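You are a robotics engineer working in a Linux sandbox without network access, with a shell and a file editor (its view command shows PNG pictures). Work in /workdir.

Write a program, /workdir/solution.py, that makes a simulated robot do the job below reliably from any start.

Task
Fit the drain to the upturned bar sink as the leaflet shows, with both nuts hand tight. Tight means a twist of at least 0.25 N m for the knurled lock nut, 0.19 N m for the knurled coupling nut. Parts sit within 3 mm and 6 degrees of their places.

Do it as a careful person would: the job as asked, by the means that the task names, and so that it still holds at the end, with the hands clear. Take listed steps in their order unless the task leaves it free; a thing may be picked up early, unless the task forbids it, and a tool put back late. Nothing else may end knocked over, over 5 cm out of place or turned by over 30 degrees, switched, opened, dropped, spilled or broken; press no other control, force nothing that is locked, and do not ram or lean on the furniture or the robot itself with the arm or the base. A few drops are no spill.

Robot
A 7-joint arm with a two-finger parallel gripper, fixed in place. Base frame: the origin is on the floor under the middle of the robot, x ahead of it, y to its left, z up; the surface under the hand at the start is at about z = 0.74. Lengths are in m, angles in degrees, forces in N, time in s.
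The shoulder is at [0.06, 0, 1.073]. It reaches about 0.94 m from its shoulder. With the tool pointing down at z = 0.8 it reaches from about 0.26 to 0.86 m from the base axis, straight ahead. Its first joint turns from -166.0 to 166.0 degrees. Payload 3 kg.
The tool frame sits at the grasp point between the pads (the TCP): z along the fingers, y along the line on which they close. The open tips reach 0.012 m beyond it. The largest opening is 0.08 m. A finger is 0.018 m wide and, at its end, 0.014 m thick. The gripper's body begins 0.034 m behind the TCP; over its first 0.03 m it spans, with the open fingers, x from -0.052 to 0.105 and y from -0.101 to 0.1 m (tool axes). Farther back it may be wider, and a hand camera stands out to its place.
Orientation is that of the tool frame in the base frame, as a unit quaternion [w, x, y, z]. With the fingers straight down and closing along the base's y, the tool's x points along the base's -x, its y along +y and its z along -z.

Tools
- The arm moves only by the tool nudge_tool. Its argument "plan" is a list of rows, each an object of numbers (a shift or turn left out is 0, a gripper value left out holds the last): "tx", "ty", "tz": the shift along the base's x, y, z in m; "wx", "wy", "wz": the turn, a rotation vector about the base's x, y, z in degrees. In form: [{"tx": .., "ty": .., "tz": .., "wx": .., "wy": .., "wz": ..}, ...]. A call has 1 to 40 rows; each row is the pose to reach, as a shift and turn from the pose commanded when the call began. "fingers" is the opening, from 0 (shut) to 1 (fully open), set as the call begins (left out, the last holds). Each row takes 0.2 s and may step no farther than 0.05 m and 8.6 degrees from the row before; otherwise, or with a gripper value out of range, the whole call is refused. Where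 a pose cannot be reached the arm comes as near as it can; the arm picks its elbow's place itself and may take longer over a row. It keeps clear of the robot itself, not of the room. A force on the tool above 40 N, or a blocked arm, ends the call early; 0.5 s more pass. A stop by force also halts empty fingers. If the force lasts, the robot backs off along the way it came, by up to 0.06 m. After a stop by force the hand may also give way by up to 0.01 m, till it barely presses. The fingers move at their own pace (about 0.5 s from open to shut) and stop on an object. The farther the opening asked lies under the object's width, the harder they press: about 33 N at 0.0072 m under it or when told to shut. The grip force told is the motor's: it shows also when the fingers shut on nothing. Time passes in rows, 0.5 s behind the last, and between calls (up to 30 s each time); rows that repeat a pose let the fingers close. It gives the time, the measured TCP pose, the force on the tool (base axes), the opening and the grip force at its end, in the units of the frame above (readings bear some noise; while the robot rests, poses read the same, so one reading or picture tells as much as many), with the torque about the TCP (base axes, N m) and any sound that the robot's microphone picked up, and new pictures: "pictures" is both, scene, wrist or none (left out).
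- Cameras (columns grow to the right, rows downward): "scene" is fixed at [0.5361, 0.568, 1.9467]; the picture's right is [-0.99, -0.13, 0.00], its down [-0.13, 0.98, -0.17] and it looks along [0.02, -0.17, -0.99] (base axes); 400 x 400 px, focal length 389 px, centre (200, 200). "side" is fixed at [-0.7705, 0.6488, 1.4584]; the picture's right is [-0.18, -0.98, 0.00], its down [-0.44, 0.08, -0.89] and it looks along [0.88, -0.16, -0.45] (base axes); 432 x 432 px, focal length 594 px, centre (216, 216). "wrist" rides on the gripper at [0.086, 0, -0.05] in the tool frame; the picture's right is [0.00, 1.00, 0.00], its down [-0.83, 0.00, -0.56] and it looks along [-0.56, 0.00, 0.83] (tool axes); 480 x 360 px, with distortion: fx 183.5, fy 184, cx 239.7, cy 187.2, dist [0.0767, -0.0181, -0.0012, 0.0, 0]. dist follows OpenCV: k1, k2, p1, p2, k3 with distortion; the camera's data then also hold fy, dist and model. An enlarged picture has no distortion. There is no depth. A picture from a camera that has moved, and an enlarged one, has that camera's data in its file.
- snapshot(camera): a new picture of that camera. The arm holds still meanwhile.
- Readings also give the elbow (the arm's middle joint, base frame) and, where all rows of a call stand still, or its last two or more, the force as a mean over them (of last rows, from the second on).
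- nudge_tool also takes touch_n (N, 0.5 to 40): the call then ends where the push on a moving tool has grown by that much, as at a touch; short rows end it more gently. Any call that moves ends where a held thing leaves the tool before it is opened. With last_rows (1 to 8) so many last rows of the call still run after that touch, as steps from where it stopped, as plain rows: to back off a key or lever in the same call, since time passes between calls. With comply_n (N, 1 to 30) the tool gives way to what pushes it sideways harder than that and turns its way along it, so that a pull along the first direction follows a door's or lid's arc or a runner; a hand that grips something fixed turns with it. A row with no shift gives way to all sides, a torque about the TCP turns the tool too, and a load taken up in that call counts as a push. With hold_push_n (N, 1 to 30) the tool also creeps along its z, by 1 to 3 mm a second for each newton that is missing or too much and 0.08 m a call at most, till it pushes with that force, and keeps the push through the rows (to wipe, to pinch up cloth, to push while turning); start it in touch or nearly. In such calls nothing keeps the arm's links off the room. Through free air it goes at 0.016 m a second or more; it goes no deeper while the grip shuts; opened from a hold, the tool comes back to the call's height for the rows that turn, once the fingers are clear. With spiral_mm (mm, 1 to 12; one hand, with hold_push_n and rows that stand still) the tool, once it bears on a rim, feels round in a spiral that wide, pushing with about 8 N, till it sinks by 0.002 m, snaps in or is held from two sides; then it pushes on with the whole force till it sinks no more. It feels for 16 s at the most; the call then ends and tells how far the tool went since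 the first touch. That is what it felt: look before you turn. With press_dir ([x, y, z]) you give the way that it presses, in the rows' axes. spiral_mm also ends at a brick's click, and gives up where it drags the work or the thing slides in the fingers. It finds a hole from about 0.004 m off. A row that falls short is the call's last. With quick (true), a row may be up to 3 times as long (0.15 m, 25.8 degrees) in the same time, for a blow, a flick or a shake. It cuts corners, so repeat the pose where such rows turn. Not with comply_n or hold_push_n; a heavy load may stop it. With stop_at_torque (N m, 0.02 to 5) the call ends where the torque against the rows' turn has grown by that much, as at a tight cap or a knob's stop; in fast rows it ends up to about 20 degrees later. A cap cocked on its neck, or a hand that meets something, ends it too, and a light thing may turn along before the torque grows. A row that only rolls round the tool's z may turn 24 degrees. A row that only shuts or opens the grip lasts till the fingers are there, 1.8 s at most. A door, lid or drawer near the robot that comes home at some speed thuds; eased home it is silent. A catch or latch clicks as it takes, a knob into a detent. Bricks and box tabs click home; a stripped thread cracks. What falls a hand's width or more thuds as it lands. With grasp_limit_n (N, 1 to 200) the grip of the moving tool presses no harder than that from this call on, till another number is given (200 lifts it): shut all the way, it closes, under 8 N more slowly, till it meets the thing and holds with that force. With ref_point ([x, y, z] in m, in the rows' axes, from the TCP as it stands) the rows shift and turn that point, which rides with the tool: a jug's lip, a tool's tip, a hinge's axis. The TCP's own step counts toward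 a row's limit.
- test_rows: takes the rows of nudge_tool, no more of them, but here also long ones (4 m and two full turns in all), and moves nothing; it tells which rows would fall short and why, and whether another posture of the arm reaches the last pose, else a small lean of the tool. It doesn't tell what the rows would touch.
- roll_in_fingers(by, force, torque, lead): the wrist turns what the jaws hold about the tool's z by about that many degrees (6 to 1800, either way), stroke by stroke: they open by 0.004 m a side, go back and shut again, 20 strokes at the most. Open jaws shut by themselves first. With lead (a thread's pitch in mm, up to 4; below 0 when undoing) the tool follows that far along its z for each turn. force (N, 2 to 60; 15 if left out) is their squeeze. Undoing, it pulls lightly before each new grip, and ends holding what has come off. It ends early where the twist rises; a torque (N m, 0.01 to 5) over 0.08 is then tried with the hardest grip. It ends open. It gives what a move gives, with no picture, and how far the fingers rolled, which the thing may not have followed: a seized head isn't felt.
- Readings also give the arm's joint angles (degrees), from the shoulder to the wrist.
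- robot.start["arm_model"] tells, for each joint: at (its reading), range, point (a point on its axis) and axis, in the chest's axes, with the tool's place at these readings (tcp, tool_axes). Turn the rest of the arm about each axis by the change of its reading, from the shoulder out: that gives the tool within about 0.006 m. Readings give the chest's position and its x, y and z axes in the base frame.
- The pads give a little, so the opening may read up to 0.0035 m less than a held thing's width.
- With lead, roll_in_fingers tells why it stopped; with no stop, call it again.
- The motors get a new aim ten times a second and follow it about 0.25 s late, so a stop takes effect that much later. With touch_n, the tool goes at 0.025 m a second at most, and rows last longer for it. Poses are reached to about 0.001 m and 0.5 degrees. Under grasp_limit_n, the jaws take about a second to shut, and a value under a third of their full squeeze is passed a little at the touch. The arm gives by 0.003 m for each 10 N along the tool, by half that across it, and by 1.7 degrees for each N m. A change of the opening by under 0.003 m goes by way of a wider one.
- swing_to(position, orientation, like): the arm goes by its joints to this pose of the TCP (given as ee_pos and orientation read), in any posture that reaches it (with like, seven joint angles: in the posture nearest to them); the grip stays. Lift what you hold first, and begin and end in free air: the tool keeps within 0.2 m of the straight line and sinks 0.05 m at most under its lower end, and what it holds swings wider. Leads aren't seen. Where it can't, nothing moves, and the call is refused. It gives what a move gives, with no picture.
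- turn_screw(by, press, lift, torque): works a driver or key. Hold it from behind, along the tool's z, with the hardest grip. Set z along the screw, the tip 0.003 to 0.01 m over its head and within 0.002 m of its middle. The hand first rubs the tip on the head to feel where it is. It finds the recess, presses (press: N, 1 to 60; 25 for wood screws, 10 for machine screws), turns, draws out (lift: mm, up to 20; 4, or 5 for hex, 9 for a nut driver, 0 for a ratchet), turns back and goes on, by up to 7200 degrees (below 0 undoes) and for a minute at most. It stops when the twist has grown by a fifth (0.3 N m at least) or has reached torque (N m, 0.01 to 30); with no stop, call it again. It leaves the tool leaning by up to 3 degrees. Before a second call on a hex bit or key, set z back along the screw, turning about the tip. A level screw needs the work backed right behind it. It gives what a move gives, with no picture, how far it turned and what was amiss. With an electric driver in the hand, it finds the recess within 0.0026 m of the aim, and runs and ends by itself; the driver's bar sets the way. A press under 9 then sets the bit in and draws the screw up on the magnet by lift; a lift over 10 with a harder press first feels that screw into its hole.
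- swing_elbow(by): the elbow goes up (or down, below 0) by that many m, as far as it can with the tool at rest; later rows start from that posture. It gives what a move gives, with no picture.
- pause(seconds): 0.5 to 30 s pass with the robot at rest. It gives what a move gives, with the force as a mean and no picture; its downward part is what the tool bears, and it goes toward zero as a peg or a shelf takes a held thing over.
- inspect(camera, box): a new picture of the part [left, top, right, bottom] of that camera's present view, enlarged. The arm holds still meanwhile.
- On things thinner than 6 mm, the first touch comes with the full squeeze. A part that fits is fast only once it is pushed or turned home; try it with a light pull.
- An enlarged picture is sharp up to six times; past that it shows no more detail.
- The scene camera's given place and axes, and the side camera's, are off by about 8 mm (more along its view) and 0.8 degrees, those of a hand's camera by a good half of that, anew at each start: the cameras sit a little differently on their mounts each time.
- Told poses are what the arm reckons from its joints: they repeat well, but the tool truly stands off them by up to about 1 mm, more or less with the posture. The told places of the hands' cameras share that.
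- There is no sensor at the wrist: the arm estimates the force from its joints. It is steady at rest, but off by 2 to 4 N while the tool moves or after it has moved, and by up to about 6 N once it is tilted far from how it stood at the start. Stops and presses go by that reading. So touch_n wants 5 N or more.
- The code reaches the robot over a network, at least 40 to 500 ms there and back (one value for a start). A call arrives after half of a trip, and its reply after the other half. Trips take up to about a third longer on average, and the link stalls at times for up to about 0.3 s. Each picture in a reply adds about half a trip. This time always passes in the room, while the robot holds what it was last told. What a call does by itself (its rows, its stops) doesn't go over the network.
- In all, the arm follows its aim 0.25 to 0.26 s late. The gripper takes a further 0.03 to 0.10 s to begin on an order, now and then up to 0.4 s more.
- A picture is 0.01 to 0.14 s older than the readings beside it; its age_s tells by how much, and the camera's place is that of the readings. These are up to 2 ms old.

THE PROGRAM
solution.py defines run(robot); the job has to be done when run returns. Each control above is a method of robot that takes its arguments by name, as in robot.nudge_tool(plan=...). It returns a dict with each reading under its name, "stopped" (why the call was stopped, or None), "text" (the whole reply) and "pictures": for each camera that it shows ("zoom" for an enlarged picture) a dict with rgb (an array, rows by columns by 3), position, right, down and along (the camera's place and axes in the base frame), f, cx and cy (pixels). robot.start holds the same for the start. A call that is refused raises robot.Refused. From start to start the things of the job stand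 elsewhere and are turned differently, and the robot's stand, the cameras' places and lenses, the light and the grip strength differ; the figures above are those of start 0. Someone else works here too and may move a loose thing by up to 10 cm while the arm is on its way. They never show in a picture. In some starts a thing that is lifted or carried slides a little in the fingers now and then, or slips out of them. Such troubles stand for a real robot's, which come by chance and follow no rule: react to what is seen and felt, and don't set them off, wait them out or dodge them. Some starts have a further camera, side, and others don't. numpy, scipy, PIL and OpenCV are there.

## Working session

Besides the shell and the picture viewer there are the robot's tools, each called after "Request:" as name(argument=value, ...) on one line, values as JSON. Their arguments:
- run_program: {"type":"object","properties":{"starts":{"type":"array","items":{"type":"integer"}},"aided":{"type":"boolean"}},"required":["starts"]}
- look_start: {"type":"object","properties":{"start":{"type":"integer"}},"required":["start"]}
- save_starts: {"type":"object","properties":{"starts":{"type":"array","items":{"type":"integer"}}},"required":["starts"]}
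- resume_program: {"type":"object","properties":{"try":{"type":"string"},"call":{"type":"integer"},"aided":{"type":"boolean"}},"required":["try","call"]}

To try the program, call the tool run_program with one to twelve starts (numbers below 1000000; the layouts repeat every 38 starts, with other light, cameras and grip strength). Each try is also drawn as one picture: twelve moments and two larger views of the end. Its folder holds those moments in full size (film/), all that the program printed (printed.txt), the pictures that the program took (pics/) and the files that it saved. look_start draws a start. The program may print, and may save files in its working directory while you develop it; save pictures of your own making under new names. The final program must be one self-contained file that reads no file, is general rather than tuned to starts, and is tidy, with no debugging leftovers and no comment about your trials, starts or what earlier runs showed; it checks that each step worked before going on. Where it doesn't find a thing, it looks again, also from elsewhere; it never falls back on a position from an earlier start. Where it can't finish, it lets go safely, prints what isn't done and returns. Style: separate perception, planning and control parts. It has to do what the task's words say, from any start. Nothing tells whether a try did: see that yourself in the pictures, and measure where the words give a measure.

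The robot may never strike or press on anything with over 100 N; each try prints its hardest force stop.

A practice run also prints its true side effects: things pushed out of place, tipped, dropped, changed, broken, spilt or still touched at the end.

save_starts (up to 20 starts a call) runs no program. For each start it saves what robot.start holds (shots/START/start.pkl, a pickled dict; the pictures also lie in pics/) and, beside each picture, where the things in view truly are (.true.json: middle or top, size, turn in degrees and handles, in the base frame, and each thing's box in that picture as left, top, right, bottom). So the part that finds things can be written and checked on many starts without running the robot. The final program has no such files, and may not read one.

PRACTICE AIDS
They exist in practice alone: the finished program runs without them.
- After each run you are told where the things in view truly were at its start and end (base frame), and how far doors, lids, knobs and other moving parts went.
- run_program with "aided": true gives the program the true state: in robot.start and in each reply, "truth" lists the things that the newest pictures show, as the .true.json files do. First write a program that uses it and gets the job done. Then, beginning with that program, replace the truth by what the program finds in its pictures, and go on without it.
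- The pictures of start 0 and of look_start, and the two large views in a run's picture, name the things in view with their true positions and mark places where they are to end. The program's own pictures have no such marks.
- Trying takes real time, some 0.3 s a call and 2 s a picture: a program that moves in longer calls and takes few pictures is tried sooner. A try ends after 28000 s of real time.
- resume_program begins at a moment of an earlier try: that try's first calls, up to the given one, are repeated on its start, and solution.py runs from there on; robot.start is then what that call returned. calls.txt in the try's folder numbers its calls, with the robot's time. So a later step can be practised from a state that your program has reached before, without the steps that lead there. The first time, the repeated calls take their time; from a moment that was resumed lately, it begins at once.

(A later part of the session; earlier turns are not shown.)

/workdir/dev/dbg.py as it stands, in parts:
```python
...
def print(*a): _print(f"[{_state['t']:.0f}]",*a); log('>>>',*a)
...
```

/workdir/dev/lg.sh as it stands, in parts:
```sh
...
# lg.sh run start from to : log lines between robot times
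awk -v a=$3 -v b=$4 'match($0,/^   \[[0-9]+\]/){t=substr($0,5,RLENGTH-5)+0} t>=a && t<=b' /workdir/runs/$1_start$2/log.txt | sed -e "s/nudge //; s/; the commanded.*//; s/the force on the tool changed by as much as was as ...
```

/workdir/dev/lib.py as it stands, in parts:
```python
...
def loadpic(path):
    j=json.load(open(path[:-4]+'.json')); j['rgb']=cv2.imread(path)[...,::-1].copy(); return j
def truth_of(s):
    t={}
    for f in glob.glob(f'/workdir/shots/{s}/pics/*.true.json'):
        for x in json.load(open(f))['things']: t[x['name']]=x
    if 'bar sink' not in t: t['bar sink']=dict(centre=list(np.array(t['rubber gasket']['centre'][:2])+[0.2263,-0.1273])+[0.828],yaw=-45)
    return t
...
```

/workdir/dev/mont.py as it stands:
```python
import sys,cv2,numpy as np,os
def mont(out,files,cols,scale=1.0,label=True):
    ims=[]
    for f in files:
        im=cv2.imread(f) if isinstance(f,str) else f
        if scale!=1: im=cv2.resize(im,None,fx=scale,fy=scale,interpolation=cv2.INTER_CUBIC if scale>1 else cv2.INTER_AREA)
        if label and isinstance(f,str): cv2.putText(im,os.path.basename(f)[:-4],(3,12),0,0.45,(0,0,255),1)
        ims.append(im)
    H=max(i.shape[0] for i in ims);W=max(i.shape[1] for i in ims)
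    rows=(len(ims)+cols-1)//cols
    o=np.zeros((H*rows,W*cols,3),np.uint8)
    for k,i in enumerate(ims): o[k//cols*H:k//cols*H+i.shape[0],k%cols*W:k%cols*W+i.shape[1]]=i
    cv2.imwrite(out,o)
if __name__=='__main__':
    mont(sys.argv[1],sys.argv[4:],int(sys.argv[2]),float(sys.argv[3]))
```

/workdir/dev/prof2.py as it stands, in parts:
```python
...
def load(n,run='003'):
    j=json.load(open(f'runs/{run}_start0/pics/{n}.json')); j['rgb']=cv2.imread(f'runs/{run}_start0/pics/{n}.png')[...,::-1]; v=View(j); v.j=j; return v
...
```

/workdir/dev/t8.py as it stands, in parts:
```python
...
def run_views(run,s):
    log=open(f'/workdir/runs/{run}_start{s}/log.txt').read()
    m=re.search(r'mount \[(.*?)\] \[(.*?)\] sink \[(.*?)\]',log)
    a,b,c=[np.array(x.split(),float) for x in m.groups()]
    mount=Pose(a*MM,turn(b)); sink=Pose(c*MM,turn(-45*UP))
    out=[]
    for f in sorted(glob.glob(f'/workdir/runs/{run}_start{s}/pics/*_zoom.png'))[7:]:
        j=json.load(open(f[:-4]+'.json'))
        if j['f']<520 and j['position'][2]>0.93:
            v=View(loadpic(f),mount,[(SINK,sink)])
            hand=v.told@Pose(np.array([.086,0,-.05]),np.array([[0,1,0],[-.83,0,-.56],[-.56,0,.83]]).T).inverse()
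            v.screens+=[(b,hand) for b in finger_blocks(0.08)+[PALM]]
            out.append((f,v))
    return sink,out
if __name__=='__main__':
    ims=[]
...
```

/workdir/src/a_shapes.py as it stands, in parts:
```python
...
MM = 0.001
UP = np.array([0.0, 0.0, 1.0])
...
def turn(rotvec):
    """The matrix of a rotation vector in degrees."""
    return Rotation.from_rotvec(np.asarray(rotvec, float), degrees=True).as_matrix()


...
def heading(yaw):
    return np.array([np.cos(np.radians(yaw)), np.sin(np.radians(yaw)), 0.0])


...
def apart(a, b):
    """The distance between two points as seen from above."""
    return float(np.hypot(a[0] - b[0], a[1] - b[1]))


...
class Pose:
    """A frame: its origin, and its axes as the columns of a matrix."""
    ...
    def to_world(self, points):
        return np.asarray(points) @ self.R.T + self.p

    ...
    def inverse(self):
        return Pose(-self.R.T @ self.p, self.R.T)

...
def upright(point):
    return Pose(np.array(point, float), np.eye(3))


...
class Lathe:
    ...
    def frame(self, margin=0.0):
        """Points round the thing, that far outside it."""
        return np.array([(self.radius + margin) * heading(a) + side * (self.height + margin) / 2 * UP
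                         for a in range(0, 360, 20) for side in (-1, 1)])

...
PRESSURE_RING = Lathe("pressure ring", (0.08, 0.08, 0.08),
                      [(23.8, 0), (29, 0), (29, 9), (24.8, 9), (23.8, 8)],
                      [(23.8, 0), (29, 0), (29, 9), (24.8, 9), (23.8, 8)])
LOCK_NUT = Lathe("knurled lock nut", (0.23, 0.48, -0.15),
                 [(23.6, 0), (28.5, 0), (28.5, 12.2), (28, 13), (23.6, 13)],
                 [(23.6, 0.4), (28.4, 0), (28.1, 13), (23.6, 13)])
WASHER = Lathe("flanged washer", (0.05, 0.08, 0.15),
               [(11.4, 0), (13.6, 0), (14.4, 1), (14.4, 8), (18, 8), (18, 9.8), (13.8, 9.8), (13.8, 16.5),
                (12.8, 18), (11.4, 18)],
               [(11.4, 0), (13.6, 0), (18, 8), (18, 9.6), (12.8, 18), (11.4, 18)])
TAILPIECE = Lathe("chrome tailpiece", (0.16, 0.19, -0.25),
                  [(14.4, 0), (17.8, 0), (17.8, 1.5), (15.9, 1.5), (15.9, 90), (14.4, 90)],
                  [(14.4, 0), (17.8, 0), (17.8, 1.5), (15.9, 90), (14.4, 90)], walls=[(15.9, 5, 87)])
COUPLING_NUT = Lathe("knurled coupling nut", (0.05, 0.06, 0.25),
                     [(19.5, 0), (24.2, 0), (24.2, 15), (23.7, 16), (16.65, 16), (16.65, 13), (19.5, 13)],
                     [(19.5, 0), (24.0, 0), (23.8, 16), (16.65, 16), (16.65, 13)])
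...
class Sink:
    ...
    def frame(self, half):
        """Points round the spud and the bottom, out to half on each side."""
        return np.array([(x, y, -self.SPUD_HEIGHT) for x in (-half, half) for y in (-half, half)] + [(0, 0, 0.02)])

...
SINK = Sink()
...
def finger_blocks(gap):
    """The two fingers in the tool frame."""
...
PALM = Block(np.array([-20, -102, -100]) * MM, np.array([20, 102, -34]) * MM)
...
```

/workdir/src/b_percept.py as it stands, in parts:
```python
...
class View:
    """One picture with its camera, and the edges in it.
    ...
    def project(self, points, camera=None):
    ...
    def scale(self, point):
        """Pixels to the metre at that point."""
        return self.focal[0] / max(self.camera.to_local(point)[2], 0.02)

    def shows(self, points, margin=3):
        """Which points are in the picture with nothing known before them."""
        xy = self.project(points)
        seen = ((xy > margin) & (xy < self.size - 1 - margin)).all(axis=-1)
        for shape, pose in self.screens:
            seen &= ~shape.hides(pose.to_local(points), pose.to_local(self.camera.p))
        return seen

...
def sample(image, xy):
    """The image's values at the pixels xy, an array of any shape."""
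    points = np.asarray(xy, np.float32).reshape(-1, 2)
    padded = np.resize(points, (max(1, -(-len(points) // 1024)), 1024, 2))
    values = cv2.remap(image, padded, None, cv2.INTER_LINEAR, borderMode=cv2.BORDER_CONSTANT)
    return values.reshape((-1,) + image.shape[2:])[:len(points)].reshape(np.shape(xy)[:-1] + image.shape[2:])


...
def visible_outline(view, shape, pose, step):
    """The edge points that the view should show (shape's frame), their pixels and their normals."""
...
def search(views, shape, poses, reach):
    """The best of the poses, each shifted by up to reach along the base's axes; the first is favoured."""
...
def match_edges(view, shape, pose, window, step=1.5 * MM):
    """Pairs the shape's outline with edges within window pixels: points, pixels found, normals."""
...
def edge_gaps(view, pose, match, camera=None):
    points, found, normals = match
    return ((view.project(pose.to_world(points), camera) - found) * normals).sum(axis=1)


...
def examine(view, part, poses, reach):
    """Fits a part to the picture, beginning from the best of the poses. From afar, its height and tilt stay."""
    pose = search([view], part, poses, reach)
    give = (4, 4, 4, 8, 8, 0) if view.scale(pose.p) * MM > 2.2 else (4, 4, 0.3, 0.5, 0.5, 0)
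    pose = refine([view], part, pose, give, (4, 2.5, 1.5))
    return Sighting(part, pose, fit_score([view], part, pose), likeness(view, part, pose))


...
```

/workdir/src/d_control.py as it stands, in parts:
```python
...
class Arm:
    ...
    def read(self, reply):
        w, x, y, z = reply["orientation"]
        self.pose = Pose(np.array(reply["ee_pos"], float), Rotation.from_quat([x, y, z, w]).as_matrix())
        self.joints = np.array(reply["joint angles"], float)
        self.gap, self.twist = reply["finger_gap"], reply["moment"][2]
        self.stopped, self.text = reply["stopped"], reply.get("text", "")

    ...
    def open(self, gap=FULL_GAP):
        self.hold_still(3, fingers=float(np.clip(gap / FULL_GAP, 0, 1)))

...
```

```bash
cd /workdir && for s in 9 17; do awk '/lock nut is in its/{f=1} /lock nut is tight/{exit} f' runs/022_start$s/log.txt | awk '/roll_/{print substr($0,1,260)} /grasp_limit_n.: 33/{match($0,/g[0-9.]+\/[0-9.]+/); printf "\n   grip %s:", substr($0,RSTART,RLENGTH)} /nudge n1 /{match($0,/Mz-?[0-9.]+/); printf " %s", substr($0,RSTART+2,RLENGTH-2)} /nudge n[5-9]  p/{match($0,/g[0-9.]+\/[0-9.]+/); printf " [%s]", substr($0,RSTART,RLENGTH)} /fingers.: 0.86/{printf " | "} /TWIST/{print "\n"$0}' | grep -v "^$"; done | cut -c1-260; sed -n 1,60p dev/exp9.py
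```

```text
 [g79.7/0.1] [g70.7/0.1]   [284] roll_ n0 {'by': 600, 'force': 15, 'torque': 0.4, 'lead': 2.2} p[392.  491.5 891.3] F[ 0.4  0.5 -0.7] Mz0.01 g69.8/0.0 j3 -1 fingers rolled: 600.0 | strokes: 5
 [g69.8/0.0]   [365] roll_ n0 {'by': 600, 'force': 15, 'torque': 0.4, 'lead': 2.2} p[390.8 490.2 889.3] F[ 1.6  0.5 -0.5] Mz0.01 g69.8/0.2 j3 36 fingers rolled: 600.0 | strokes: 9
 [g70.7/0.1]   [392] roll_ n0 {'by': 600, 'force': 15, 'torque': 0.4, 'lead': 2.2} p[390.7 490.3 887.4] F[0.2 0.2 0.4] Mz-0.03 g72.2/0.0 j3 2 fingers rolled: 18.0 | strokes: 2 | stopped: the twist at the wrist rose to the torque asked for
 [g80.0/0.1] [g70.1/0.1]
   grip g56.4/28.0: [g56.4/27.7] 0.13 -0.07 -0.15 -0.04 -0.01 |  0.11 0.1
   grip g56.1/27.7: [g54.9/24.5] 0.25 0.2 0.51 0.54 0.43 |  0.17 0.18
   grip g54.9/27.8: [g56.4/28.0] 0.68 0.11 0.46 0.08 0.45 |  0.08 0.1
  try_twist 54.9s TWIST 0.27 yaw [143.0, -47.0]
 [g80.0/0.1] [g70.1/0.0]
   grip g56.4/28.2: [g56.4/27.5] -0.15 -0.04 -0.23 0.08 -0.23 |  0.02 0.04
   grip g56.4/27.9: [g54.9/23.6] 0.19 -0.19 0.23 0.25 0.29 |  -0.01 -0.03
   grip g54.9/28.1: [g56.1/28.6] 0.54 0.22 0.24 0.45 0.06 |  -0.04 -0.05
  try_twist 65.6s TWIST 0.35 yaw [141.0, -47.0]
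 [g80.0/0.1] [g70.1/0.0]
   grip g56.1/28.2: [g56.4/28.0] 0.31 0.28 0.38 0.24 -0.05 |  0.09 0.1
   grip g56.4/28.1: [g54.9/24.2] -0.22 0.08 0.07 0.06 0.19 |  0.03 0.03
   grip g54.9/28.2: [g56.1/28.0] 0.59 0.41 0.11 0.18 0.57 |  0.16 0.16
  try_twist 52.3s TWIST 0.21 yaw [140.0, -47.0]
 [g80.0/0.1] [g70.1/0.1]
   grip g56.1/27.7: [g56.4/28.0] 0.28 0.24 0.18 0.24 -0.14 |  0.17 0.16
   grip g56.4/27.9: [g54.9/24.4] -0.21 0.19 0.13 -0.11 -0.04 |  0.26 0.27
   grip g54.9/28.7: [g56.1/27.8] 0.63 0.25 0.16 0.5 0.23 |  0.14 0.14
  try_twist 53.3s TWIST 0.21 yaw [140.0, -47.0]
 [g80.0/0.1] [g70.1/0.0]
   grip g56.1/28.0: [g56.4/28.3] 0.21 0.08 0.37 0.32 0.05 |  0.17 0.15
   grip g56.4/27.9: [g55.2/23.9] -0.18 -0.04 -0.04 0.03 -0.01 |  0.1 0.1
   grip g54.9/27.6: [g56.1/27.5] 0.23 0.55 0.68 0.25 0.09 |  0.19 0.21
  try_twist 59.4s TWIST 0.16 yaw [140.0, -47.0]
 [g79.6/0.1] [g69.6/0.1]   [284] roll_ n0 {'by': 600, 'force': 15, 'torque': 0.4, 'lead': 2.2} p[462.8 490.9 892.2] F[-1.5  0.   1.2] Mz0.3 g70.5/0.0 j3 1 fingers rolled: 600.0 | strokes: 5
 [g69.9/0.1]   [332] roll_ n0 {'by': 600, 'force': 15, 'torque': 0.4, 'lead': 2.2} p[462.5 491.3 888.3] F[-1.5  0.1  1.7] Mz0.02 g71.1/0.0 j3 -0 fingers rolled: 476.0 | strokes: 5 | stopped: the twist at the wrist rose to the torque asked for
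 [g69.9/0.2]
   grip g56.6/22.3: [g56.4/21.9] 0.19 0.26 0.21 0.0 -0.04 |  0.17 0.19
   grip g56.3/21.7: [g54.9/18.7] 0.08 0.06 -0.07 -0.08 -0.06 |  0.08 0.1
   grip g54.9/22.2: [g56.3/21.8] 0.5 0.07 0.05 0.34 0.4 |  0.03 0.02
  try_twist 55.3s TWIST 0.25 yaw [-103.0, -45.0]
 [g80.0/0.0] [g69.9/0.0]
   grip g56.4/22.6: [g56.6/21.5] 0.17 0.31 0.38 0.11 0.03 |  0.2 0.19
   grip g56.4/21.7: [g55.0/19.0] -0.16 0.23 -0.01 0.24 0.25 |  0.24 0.24
   grip g54.9/22.0: [g56.2/21.9] 0.47 0.49 0.1 0.39 0.39 |  0.1 0.09
  try_twist 56.7s TWIST 0.27 yaw [-105.0, -45.0]
 [g80.0/0.1] [g69.9/0.0]
   grip g56.3/22.1: [g56.6/22.9] 0.2 0.02 0.31 0.09 0.07 |  0.13 0.14
   grip g56.6/22.4: [g55.3/19.1] -0.09 0.11 0.01 0.15 0.24 |  0.21 0.22
   grip g54.9/21.8: [g56.2/22.2] 0.66 0.1 0.49 0.14 0.02 |  0.08 0.09
  try_twist 58.8s TWIST 0.20 yaw [-106.0, -46.0]
 [g80.0/0.2] [g69.9/0.0]
   grip g56.2/22.2: [g56.6/21.9] 0.35 0.16 0.01 -0.04 0.22 |  0.02 0.03
   grip g56.6/22.0: [g55.4/19.8] 0.17 0.14 -0.08 0.19 0.21 |  0.13 0.14
   grip g55.1/21.4: [g56.2/21.8] 0.58 0.23 0.05 0.44 0.46 |  0.16 0.17
  try_twist 60.8s TWIST 0.19 yaw [-106.0, -46.0]
 [g80.0/0.1] [g69.9/0.1]
   grip g56.2/21.6: [g56.6/22.4] 0.31 0.06 0.29 -0.05 0.29 |  0.06 0.06
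   grip g56.6/22.1: [g55.4/20.2] -0.01 -0.05 -0.14 0.14 0.18 |  0.24 0.27
   grip g55.3/21.6: [g56.0/22.2] 0.42 0.58 0.16 0.15 0.14 |  0.1 0.12
  try_twist 49.8s TWIST 0.18 yaw [-107.0, -46.0]
 [g80.0/0.0] [g69.9/0.0]
   grip g56.0/22.4: [g56.7/21.9] 0.18 0.39 0.32 0.36 0.33 |  0.15 0.14
   grip g56.6/21.4: [g55.6/19.4] 0.08 0.16 -0.14 0.2 0.11 |  0.17 0.17
   grip g55.3/21.7: [g55.9/22.1] 0.85 0.46 0.67 0.34 0.74 |  0.28 0.28
  try_twist 54.0s TWIST 0.33 yaw [-107.0, -46.0]
def run(robot):
    arm=Arm(robot); sink=Pose(np.array([460.7,480.3,907.0])*MM,turn(-45.2*UP))
    pl=Planner(arm.kinematics,Scene(sink)); nut=sink.p+0.0005*UP
    def tr():
        T={t['name']:t for t in robot.snapshot(camera='scene')['truth']}
        n,s=T['knurled coupling nut'],T['bar sink']; return n['yaw']-s['yaw'],s['yaw'],s['centre'][:2]
    def mz(n=4):
        o=[]
        for _ in range(n): arm.hold_still(1); o.append(arm.twist)
        return np.array(o)
    a=-95
    for force in (5,5,5,5,10,10,18,18,33,33,60):
        arm.follow([pl.beside(nut,x) for x in np.linspace(a,-25,10)[1:]],rest=2,fingers=60/80)
        arm.grip(force); _print('force',force,arm.reply['gripper_force'],'start',tr())
        last=-95 if force==5 else -65
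        if force==5:
            arm.follow([pl.beside(nut,x) for x in np.linspace(-25,-75,10)[1:]],spin=20,rest=1)
        for a in range(-80 if force==5 else -30,last-1,-5):
            arm.follow([pl.beside(nut,a)],spin=12,rest=0); m=mz(); _print(f'   {a} {m.mean():.2f}±{m.std():.2f} g{arm.gap*1000:.1f}',end='')
        m=mz(8); arm.open(0.06); _print(f'\n   end {m.mean():.2f}±{m.std():.2f} open {mz().mean():.2f}',tr())
```

```bash
cd /workdir && grep "check_hold.*coupling" runs/022_start*/log.txt | cut -c1-170; F=$(grep "check_hold.*coupling.*fit 0.[2-3]" runs/022_start*/log.txt | sed -E 's/(.*)log.txt: *#([0-9]+) .*/\1 \2/' | awk '{printf "%sd%03d_check_hold.jpg ",$1,$2}'); python3 dev/mont.py dev/a.png 4 0.7 $F
```

```text
runs/022_start10/log.txt:  #56 check_hold 0.1s scale 5.3: knurled coupling nut fit 0.56 col 1.00 p[ 353.   385.8 1053.2] tilt 0.2 err[0.  1.8 1.2] ttilt 1
runs/022_start11/log.txt:  #62 check_hold 0.1s scale 5.3: knurled coupling nut fit 0.53 col 1.00 p[ 288.2  456.4 1052.5] tilt 0.2 err[1.2 1.4 0.5] ttilt 1
runs/022_start11/log.txt:  #65 check_hold 0.1s scale 5.5: knurled coupling nut fit 0.21 col 1.00 p[ 287.2  450.8 1054.5] tilt 8.0 err[ 0.2 -3.2  1.5] ttilt 15
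runs/022_start11/log.txt:  #66 check_hold 0.3s scale 4.0: knurled coupling nut fit 0.32 col 1.00 p[ 288.1  455.6 1053.3] tilt 17.9 err[1.1 1.6 0.3] ttilt 15
runs/022_start11/log.txt:  #69 check_hold 0.1s scale 4.7: knurled coupling nut fit 0.55 col 1.00 p[ 288.3  453.9 1052.9] tilt 2.1 err[0.3 0.9 0.9] ttilt 3
runs/022_start17/log.txt:  #64 check_hold 0.1s scale 5.4: knurled coupling nut fit 0.66 col 1.00 p[ 460.1  490.3 1052.8] tilt 1.6 err[-0.9  0.3  0.8] ttilt 2
runs/022_start4/log.txt:  #56 check_hold 0.1s scale 5.3: knurled coupling nut fit 0.62 col 1.00 p[ 462.2  419.8 1053.6] tilt 1.4 err[ 0.2 -0.2  0.6] ttilt 1
runs/022_start9/log.txt:  #76 check_hold 0.1s scale 5.4: knurled coupling nut fit 0.23 col 1.00 p[ 389.3  485.8 1047.8] tilt 8.1 err[-1.7 -3.2  6.8] ttilt 1
runs/022_start9/log.txt:  #77 check_hold 0.3s scale 3.6: knurled coupling nut fit 0.52 col 1.00 p[ 390.6  490.5 1040. ] tilt 0.6 err[-0.4  1.5 -1. ] ttilt 1
runs/022_start9/log.txt:  #80 check_hold 0.1s scale 5.5: knurled coupling nut fit 0.29 col 0.96 p[ 389.8  488.1 1054.2] tilt 11.5 err[-1.2 -0.9  2.2] ttilt 16
runs/022_start9/log.txt:  #81 check_hold 0.3s scale 3.6: knurled coupling nut fit 0.45 col 0.99 p[ 390.7  490.1 1051.9] tilt 18.2 err[-0.3  1.1 -0.1] ttilt 16
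runs/022_start9/log.txt:  #84 check_hold 0.1s scale 4.9: knurled coupling nut fit 0.62 col 1.00 p[ 389.9  487.9 1051.7] tilt 0.3 err[-0.1  0.9 -0.3] ttilt 2
```

View /workdir/dev/a.png

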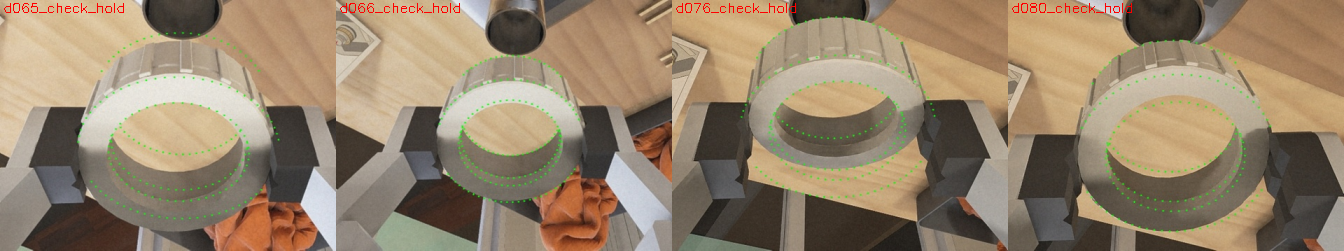

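```bash
cd /workdir && for s in 4 9 10 11 17; do echo "== $s"; awk '/tailpiece is in its/{f=1} /coupling nut is in its/{exit} f&&/check_hold|check_tail|lower|check_sink|placing|touch_n.: 6/' runs/022_start$s/log.txt | sed -e "s/nudge //; s/; the commanded.*//; s/the force on the tool changed by as much as was asked/TOUCH/; s/'//g; s/ col 1.00//; s/[0-9.]*s scale//" | grep -v "check_sink" | tail -n +2 | cut -c1-140; done; grep -h "  lower" runs/022_start*/log.txt | awk '{print $3,$5}' | tr '\n' ';'
```

```text
== 4
  placing 1.4s polar [30.  -0.9  1.3]
  #56 check_hold  5.3: knurled coupling nut fit 0.62 p[ 462.2  419.8 1053.6] tilt 1.4 err[ 0.2 -0.2  0.6] ttilt 1
  check_hold 0.9s held [-0.2 -0.1  6.4] [  0.4   0.3 -57.3]
  #58 check_tailpiece  4.0: chrome tailpiece fit 0.71 p[462.3 420.3 955.3] tilt 0.1 err[ 0.3 -0.7  1.3] ttilt 0
   [577] n23 {touch_n: 6} p[462.7 420.3 970.1] F[ 1.4 -0.5  0.9] Mz0.15 g47.6/16.6 j3 11 
  lower 7.7s True foot 47.9
== 9
  placing 1.4s polar [15.  -0.4  1.1]
  #76 check_hold  5.4: knurled coupling nut fit 0.23 p[ 389.3  485.8 1047.8] tilt 8.1 err[-1.7 -3.2  6.8] ttilt 1
  #77 check_hold  3.6: knurled coupling nut fit 0.52 p[ 390.6  490.5 1040. ] tilt 0.6 err[-0.4  1.5 -1. ] ttilt 1
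  check_hold 2.1s held [-1.1  0.2 18.2] [  1.2  -0.2 -57.3]
  #79 check_tailpiece  4.0: chrome tailpiece fit 0.68 p[390.3 489.5 954.5] tilt 0.1 err[-0.7 -0.5  0.5] ttilt 0
   [914] n27 {touch_n: 6} p[ 390.5  489.5 1006.9] F[0.5 0.2 0.3] Mz0.11 g46.5/16.9 j3 15 stopped in row 12: TOUCH
  lower 11.1s False foot 88.9
  placing 1.1s polar [15.  -0.2  1.2]
  #80 check_hold  5.5: knurled coupling nut fit 0.29 col 0.96 p[ 389.8  488.1 1054.2] tilt 11.5 err[-1.2 -0.9  2.2] ttilt 16
  #81 check_hold  3.6: knurled coupling nut fit 0.45 col 0.99 p[ 390.7  490.1 1051.9] tilt 18.2 err[-0.3  1.1 -0.1] ttilt 16
  check_hold 2.3s held [-2.6 -0.3 17.5] [ 18.9   2.  -54.1]
  #83 check_tailpiece  4.1: chrome tailpiece fit 0.68 p[390.4 489.6 954.6] tilt 0.1 err[-0.6 -0.4  0.6] ttilt 0
  placing 1.2s polar [15.1  2.  19.3]
  #84 check_hold  4.9: knurled coupling nut fit 0.62 p[ 389.9  487.9 1051.7] tilt 0.3 err[-0.1  0.9 -0.3] ttilt 2
  check_hold 1.0s held [-2.2 -0.3 17.2] [ 18.5   2.4 -54.2]
  #86 check_tailpiece  4.6: chrome tailpiece fit 0.84 p[390.4 489.6 954.9] tilt 0.2 err[-0.6 -0.4  0.9] ttilt 0
   [937] n26 {touch_n: 6} p[392.3 492.4 970.6] F[-0.2  1.2 -2.2] Mz0.24 g46.5/16.6 j3 15 
  lower 14.0s True foot 39.2
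== 10
  placing 1.6s polar [30.  -0.3  1.7]
  #56 check_hold  5.3: knurled coupling nut fit 0.56 p[ 353.   385.8 1053.2] tilt 0.2 err[0.  1.8 1.2] ttilt 1
  check_hold 0.7s held [-0.9  0.4  7.1] [  1.8  -0.3 -57.3]
  #58 check_tailpiece  4.0: chrome tailpiece fit 0.64 col 0.98 p[353.6 384.8 956. ] tilt 0.1 err[-0.4 -0.2  2. ] ttilt 0
   [576] n23 {touch_n: 6} p[353.8 384.2 970.8] F[ 0.1  0.6 -0.7] Mz0.03 g47.5/16.5 j3 20 
  lower 12.4s True foot 47.2
== 11
  placing 1.4s polar [30.  -0.   1.2]
  #62 check_hold  5.3: knurled coupling nut fit 0.53 p[ 288.2  456.4 1052.5] tilt 0.2 err[1.2 1.4 0.5] ttilt 1
  check_hold 0.7s held [-0.1 -0.6  7.5] [  1.5  -0.4 -57.3]
  #64 check_tailpiece  3.9: chrome tailpiece fit 0.64 p[288.1 455.7 955.4] tilt 0.2 err[ 1.1 -0.3  1.4] ttilt 0
   [672] n22 {touch_n: 6} p[287.4 455.6 997.5] F[0.1 2.  0.2] Mz-0.02 g46.2/14.8 j3 21 stopped in row 13: TOUCH
  lower 9.1s False foot 89.0
  placing 1.3s polar [30.1 -0.4  1.5]
  #65 check_hold  5.5: knurled coupling nut fit 0.21 p[ 287.2  450.8 1054.5] tilt 8.0 err[ 0.2 -3.2  1.5] ttilt 15
  #66 check_hold  4.0: knurled coupling nut fit 0.32 p[ 288.1  455.6 1053.3] tilt 17.9 err[1.1 1.6 0.3] ttilt 15
  check_hold 1.9s held [-0.8 -0.7  6.3] [ 19.2   1.1 -54. ]
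  #68 check_tailpiece  3.9: chrome tailpiece fit 0.63 p[288.1 455.2 955.3] tilt 0.2 err[ 1.1 -0.8  1.3] ttilt 0
  placing 1.4s polar [30.1  1.1 19.5]
  #69 check_hold  4.7: knurled coupling nut fit 0.55 p[ 288.3  453.9 1052.9] tilt 2.1 err[0.3 0.9 0.9] ttilt 3
  check_hold 0.8s held [ 0.1 -0.3  5.7] [ 17.7   1.4 -54.5]
  #71 check_tailpiece  4.4: chrome tailpiece fit 0.81 col 0.90 p[287.7 455.3 956.2] tilt 0.2 err[ 0.7 -0.7  2.2] ttilt 0
   [690] n21 {touch_n: 6} p[288.  457.3 972.6] F[0.5 2.3 0.3] Mz0.01 g46.2/14.9 j3 23 
  lower 8.7s True foot 51.8
== 17
  placing 1.3s polar [30.  -0.1  0. ]
  #64 check_hold  5.4: knurled coupling nut fit 0.66 p[ 460.1  490.3 1052.8] tilt 1.6 err[-0.9  0.3  0.8] ttilt 2
  check_hold 1.2s held [-0.5  0.7  6.5] [  0.   -1.6 -57.3]
  #66 check_tailpiece  4.0: chrome tailpiece fit 0.68 p[461.2 490.  955.1] tilt 0.1 err[-0.8  0.   1.1] ttilt 0
   [767] n22 {touch_n: 6} p[461.1 489.8 969.9] F[-0.3 -0.4  1.7] Mz0.19 g46.4/21.8 j3 5 
  lower 14.4s True foot 48.1
True 1.6;True -37.8;True 1.6;True -36.9;True -42.2;True -26.6;True -7.4;True 2.4;True 47.2;True 2.5;True -36.7;True -42.2;True -26.4;True -7.8;True 2.5;False 89.0;True 51.8;True -1.6;True -38.3;True -42.6;True -26.7;True -7.8;True 3.5;True -37.8;True -42.2;True -26.8;True -7.6;True 2.1;True 48.1;True 2.0;True -37.1;True -40.7;True -26.3;True -7.8;True 1.5;True -38.5;True -42.8;True -26.9;True -7.6;True 2.3;True 47.9;True 1.1;True -34.4;True -42.3;True 1.4;True 2.1;True 1.5;True 0.3;True -37.1;True -42.2;True -26.5;True -8.6;True 2.5;False 88.9;True 39.2;
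```

```bash
cd /workdir && cat > dev/t9.py <<'EOF'
exec(open('/workdir/dev/t8.py').read().split("if __name__")[0])
np.set_printoptions(precision=2)
def all_views(run,s):
    log=open(f'/workdir/runs/{run}_start{s}/log.txt').read()
    m=re.search(r'mount \[(.*?)\] \[(.*?)\] sink \[(.*?)\]',log)
    a,b,c=[np.array(x.split(),float) for x in m.groups()]
    mount=Pose(a*MM,turn(b)); sink=Pose(c*MM,turn(-45*UP))
    for f in sorted(glob.glob(f'/workdir/runs/{run}_start{s}/pics/*_zoom.png'))[7:]:
        j=json.load(open(f[:-4]+'.json')); yield f,j,mount,sink
def mk(f,mount,sink):
    v=View(loadpic(f),mount,[(SINK,sink)])
    hand=v.told@Pose(np.array([.086,0,-.05]),np.array([[0,1,0],[-.83,0,-.56],[-.56,0,.83]]).T).inverse()
    v.screens+=[(b,hand) for b in finger_blocks(0.08)+[PALM]]; return v
def misfit(v,part,pose):
    m=match_edges(v,part,pose,3); n=len(visible_outline(v,part,pose,1.5*MM)[0]); g=np.abs(edge_gaps(v,pose,m))
    return (np.minimum(g,2.5).sum()+2.5*(n-len(g)))/n
if __name__=='__main__':
  for part in (WASHER,COUPLING_NUT,TAILPIECE,PRESSURE_RING,LOCK_NUT):
    print(part.name,end=': ')
    for s in (4,9,10,11,13,17,32):
        T=truth_of(s)
        if part.name not in T: continue
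        pose=upright(T[part.name]['centre'])
        for f,j,mount,sink in all_views('022',s):
            if j['position'][2]<0.95 and apart(j['position'],pose.p)<0.11 and j['f']>330:
                v=mk(f,mount,sink)
                if not v.shows(pose.to_world(part.frame())).mean()>.9 or v.scale(pose.p)<2500: continue
                a=examine(v,part,[pose],[4*MM]*3); b=examine(v,part,[a.pose@Pose(np.zeros(3),turn([180,0,0]))],[2*MM]*3)
                print(f"{s}: {a.fit:.2f}/{b.fit:.2f} ({misfit(v,part,a.pose):.2f}/{misfit(v,part,b.pose):.2f})",end='; '); break
    print()
  for s in (4,9,10,11,13,17,32):
    sink,vs=run_views('022',s); T=truth_of(s)
    if 'chrome tailpiece' not in T: continue
    pose=upright(T['chrome tailpiece']['centre'])
    for f,v in vs:
        if v.shows(pose.to_world(TAILPIECE.frame())).mean()>.95:
            a=examine(v,TAILPIECE,[pose],(5*MM,5*MM,0))
            pts=a.pose.to_world([r*MM*heading(k)+0.045*UP for r in (5,10) for k in range(0,360,30)])
            c=np.median(np.log(sample(v.rgb,v.project(pts))+8.0),axis=0)
            print(s,round(a.fit,2),np.array([c[0]-c[1],c[1]-c[2],c[1]-np.log(np.median(v.rgb[::4,::4])+8)]),end='; ')
EOF
python3 dev/t9.py
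```

```text
flanged washer: 4: 0.82/0.66 (0.42/1.07); 9: 0.75/0.61 (0.44/1.01); 10: 0.79/0.64 (0.55/1.12); 11: 0.77/0.64 (0.51/1.11); 13: 0.81/0.64 (0.41/1.07); 17: 0.84/0.70 (0.42/0.94); 32: 0.02/0.01 (2.36/2.39); 
knurled coupling nut: 4: 0.75/0.38 (0.83/1.44); 9: 0.68/0.38 (0.90/1.34); 10: 0.71/0.40 (0.85/1.47); 11: 0.69/0.38 (0.89/1.50); 17: 0.73/0.37 (0.73/1.52); 
chrome tailpiece: 4: 0.68/0.42 (0.57/1.06); 9: 0.64/0.39 (0.60/1.16); 10: 0.67/0.42 (0.48/1.01); 11: 0.67/0.42 (0.52/1.08); 13: 0.74/0.48 (0.57/1.03); 17: 0.70/0.41 (0.50/1.00); 
pressure ring: 4: 0.83/0.81 (0.70/0.71); 9: 0.55/0.60 (0.82/0.69); 10: 0.20/0.18 (1.84/1.82); 11: 0.65/0.67 (0.87/0.78); 13: 0.81/0.76 (0.72/0.79); 17: 0.81/0.78 (0.77/0.79); 32: 0.32/0.29 (1.48/1.63); 
knurled lock nut: 4: 0.69/0.59 (0.68/0.79); 9: 0.62/0.61 (0.66/0.67); 10: 0.62/0.71 (0.73/0.88); 11: 0.63/0.63 (0.75/0.66); 13: 0.23/0.21 (1.68/1.75); 17: 0.77/0.77 (0.75/0.78); 32: 0.60/0.54 (0.71/0.71); 
4 0.5 [ 0.2   0.16 -1.24]; 4 0.5 [ 0.2   0.22 -1.06]; 9 0.44 [ 0.15  0.21 -0.74]; 9 0.4 [ 0.15  0.26 -0.77]; 9 0.43 [ 0.18  0.22 -0.75]; 9 0.47 [ 0.24  0.22 -1.16]; 10 0.4 [ 0.08  0.12 -0.57]; 10 0.51 [ 0.18  0.2  -1.07]; 11 0.46 [ 0.21  0.21 -1.1 ]; 11 0.44 [ 0.17  0.21 -1.19]; 13 0.52 [ 0.2   0.22 -1.05]; 13 0.59 [ 0.17  0.2  -1.1 ]; 13 0.53 [ 0.19  0.21 -1.06]; 13 0.58 [ 0.19  0.22 -1.08]; 13 0.04 [0.22 0.25 0.14]; 17 0.47 [ 0.06  0.12 -1.09]; 17 0.61 [ 0.17  0.23 -1.14]; 32 0.51 [ 0.1   0.14 -1.24]; 32 0.49 [ 0.12  0.18 -1.1 ]; 32 0.57 [ 0.1   0.12 -1.23]; 32 0.58 [ 0.13  0.17 -1.11]; 32 0.48 [ 0.14  0.17 -1.1 ]; 32 0.59 [ 0.11  0.15 -1.16]; 
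```

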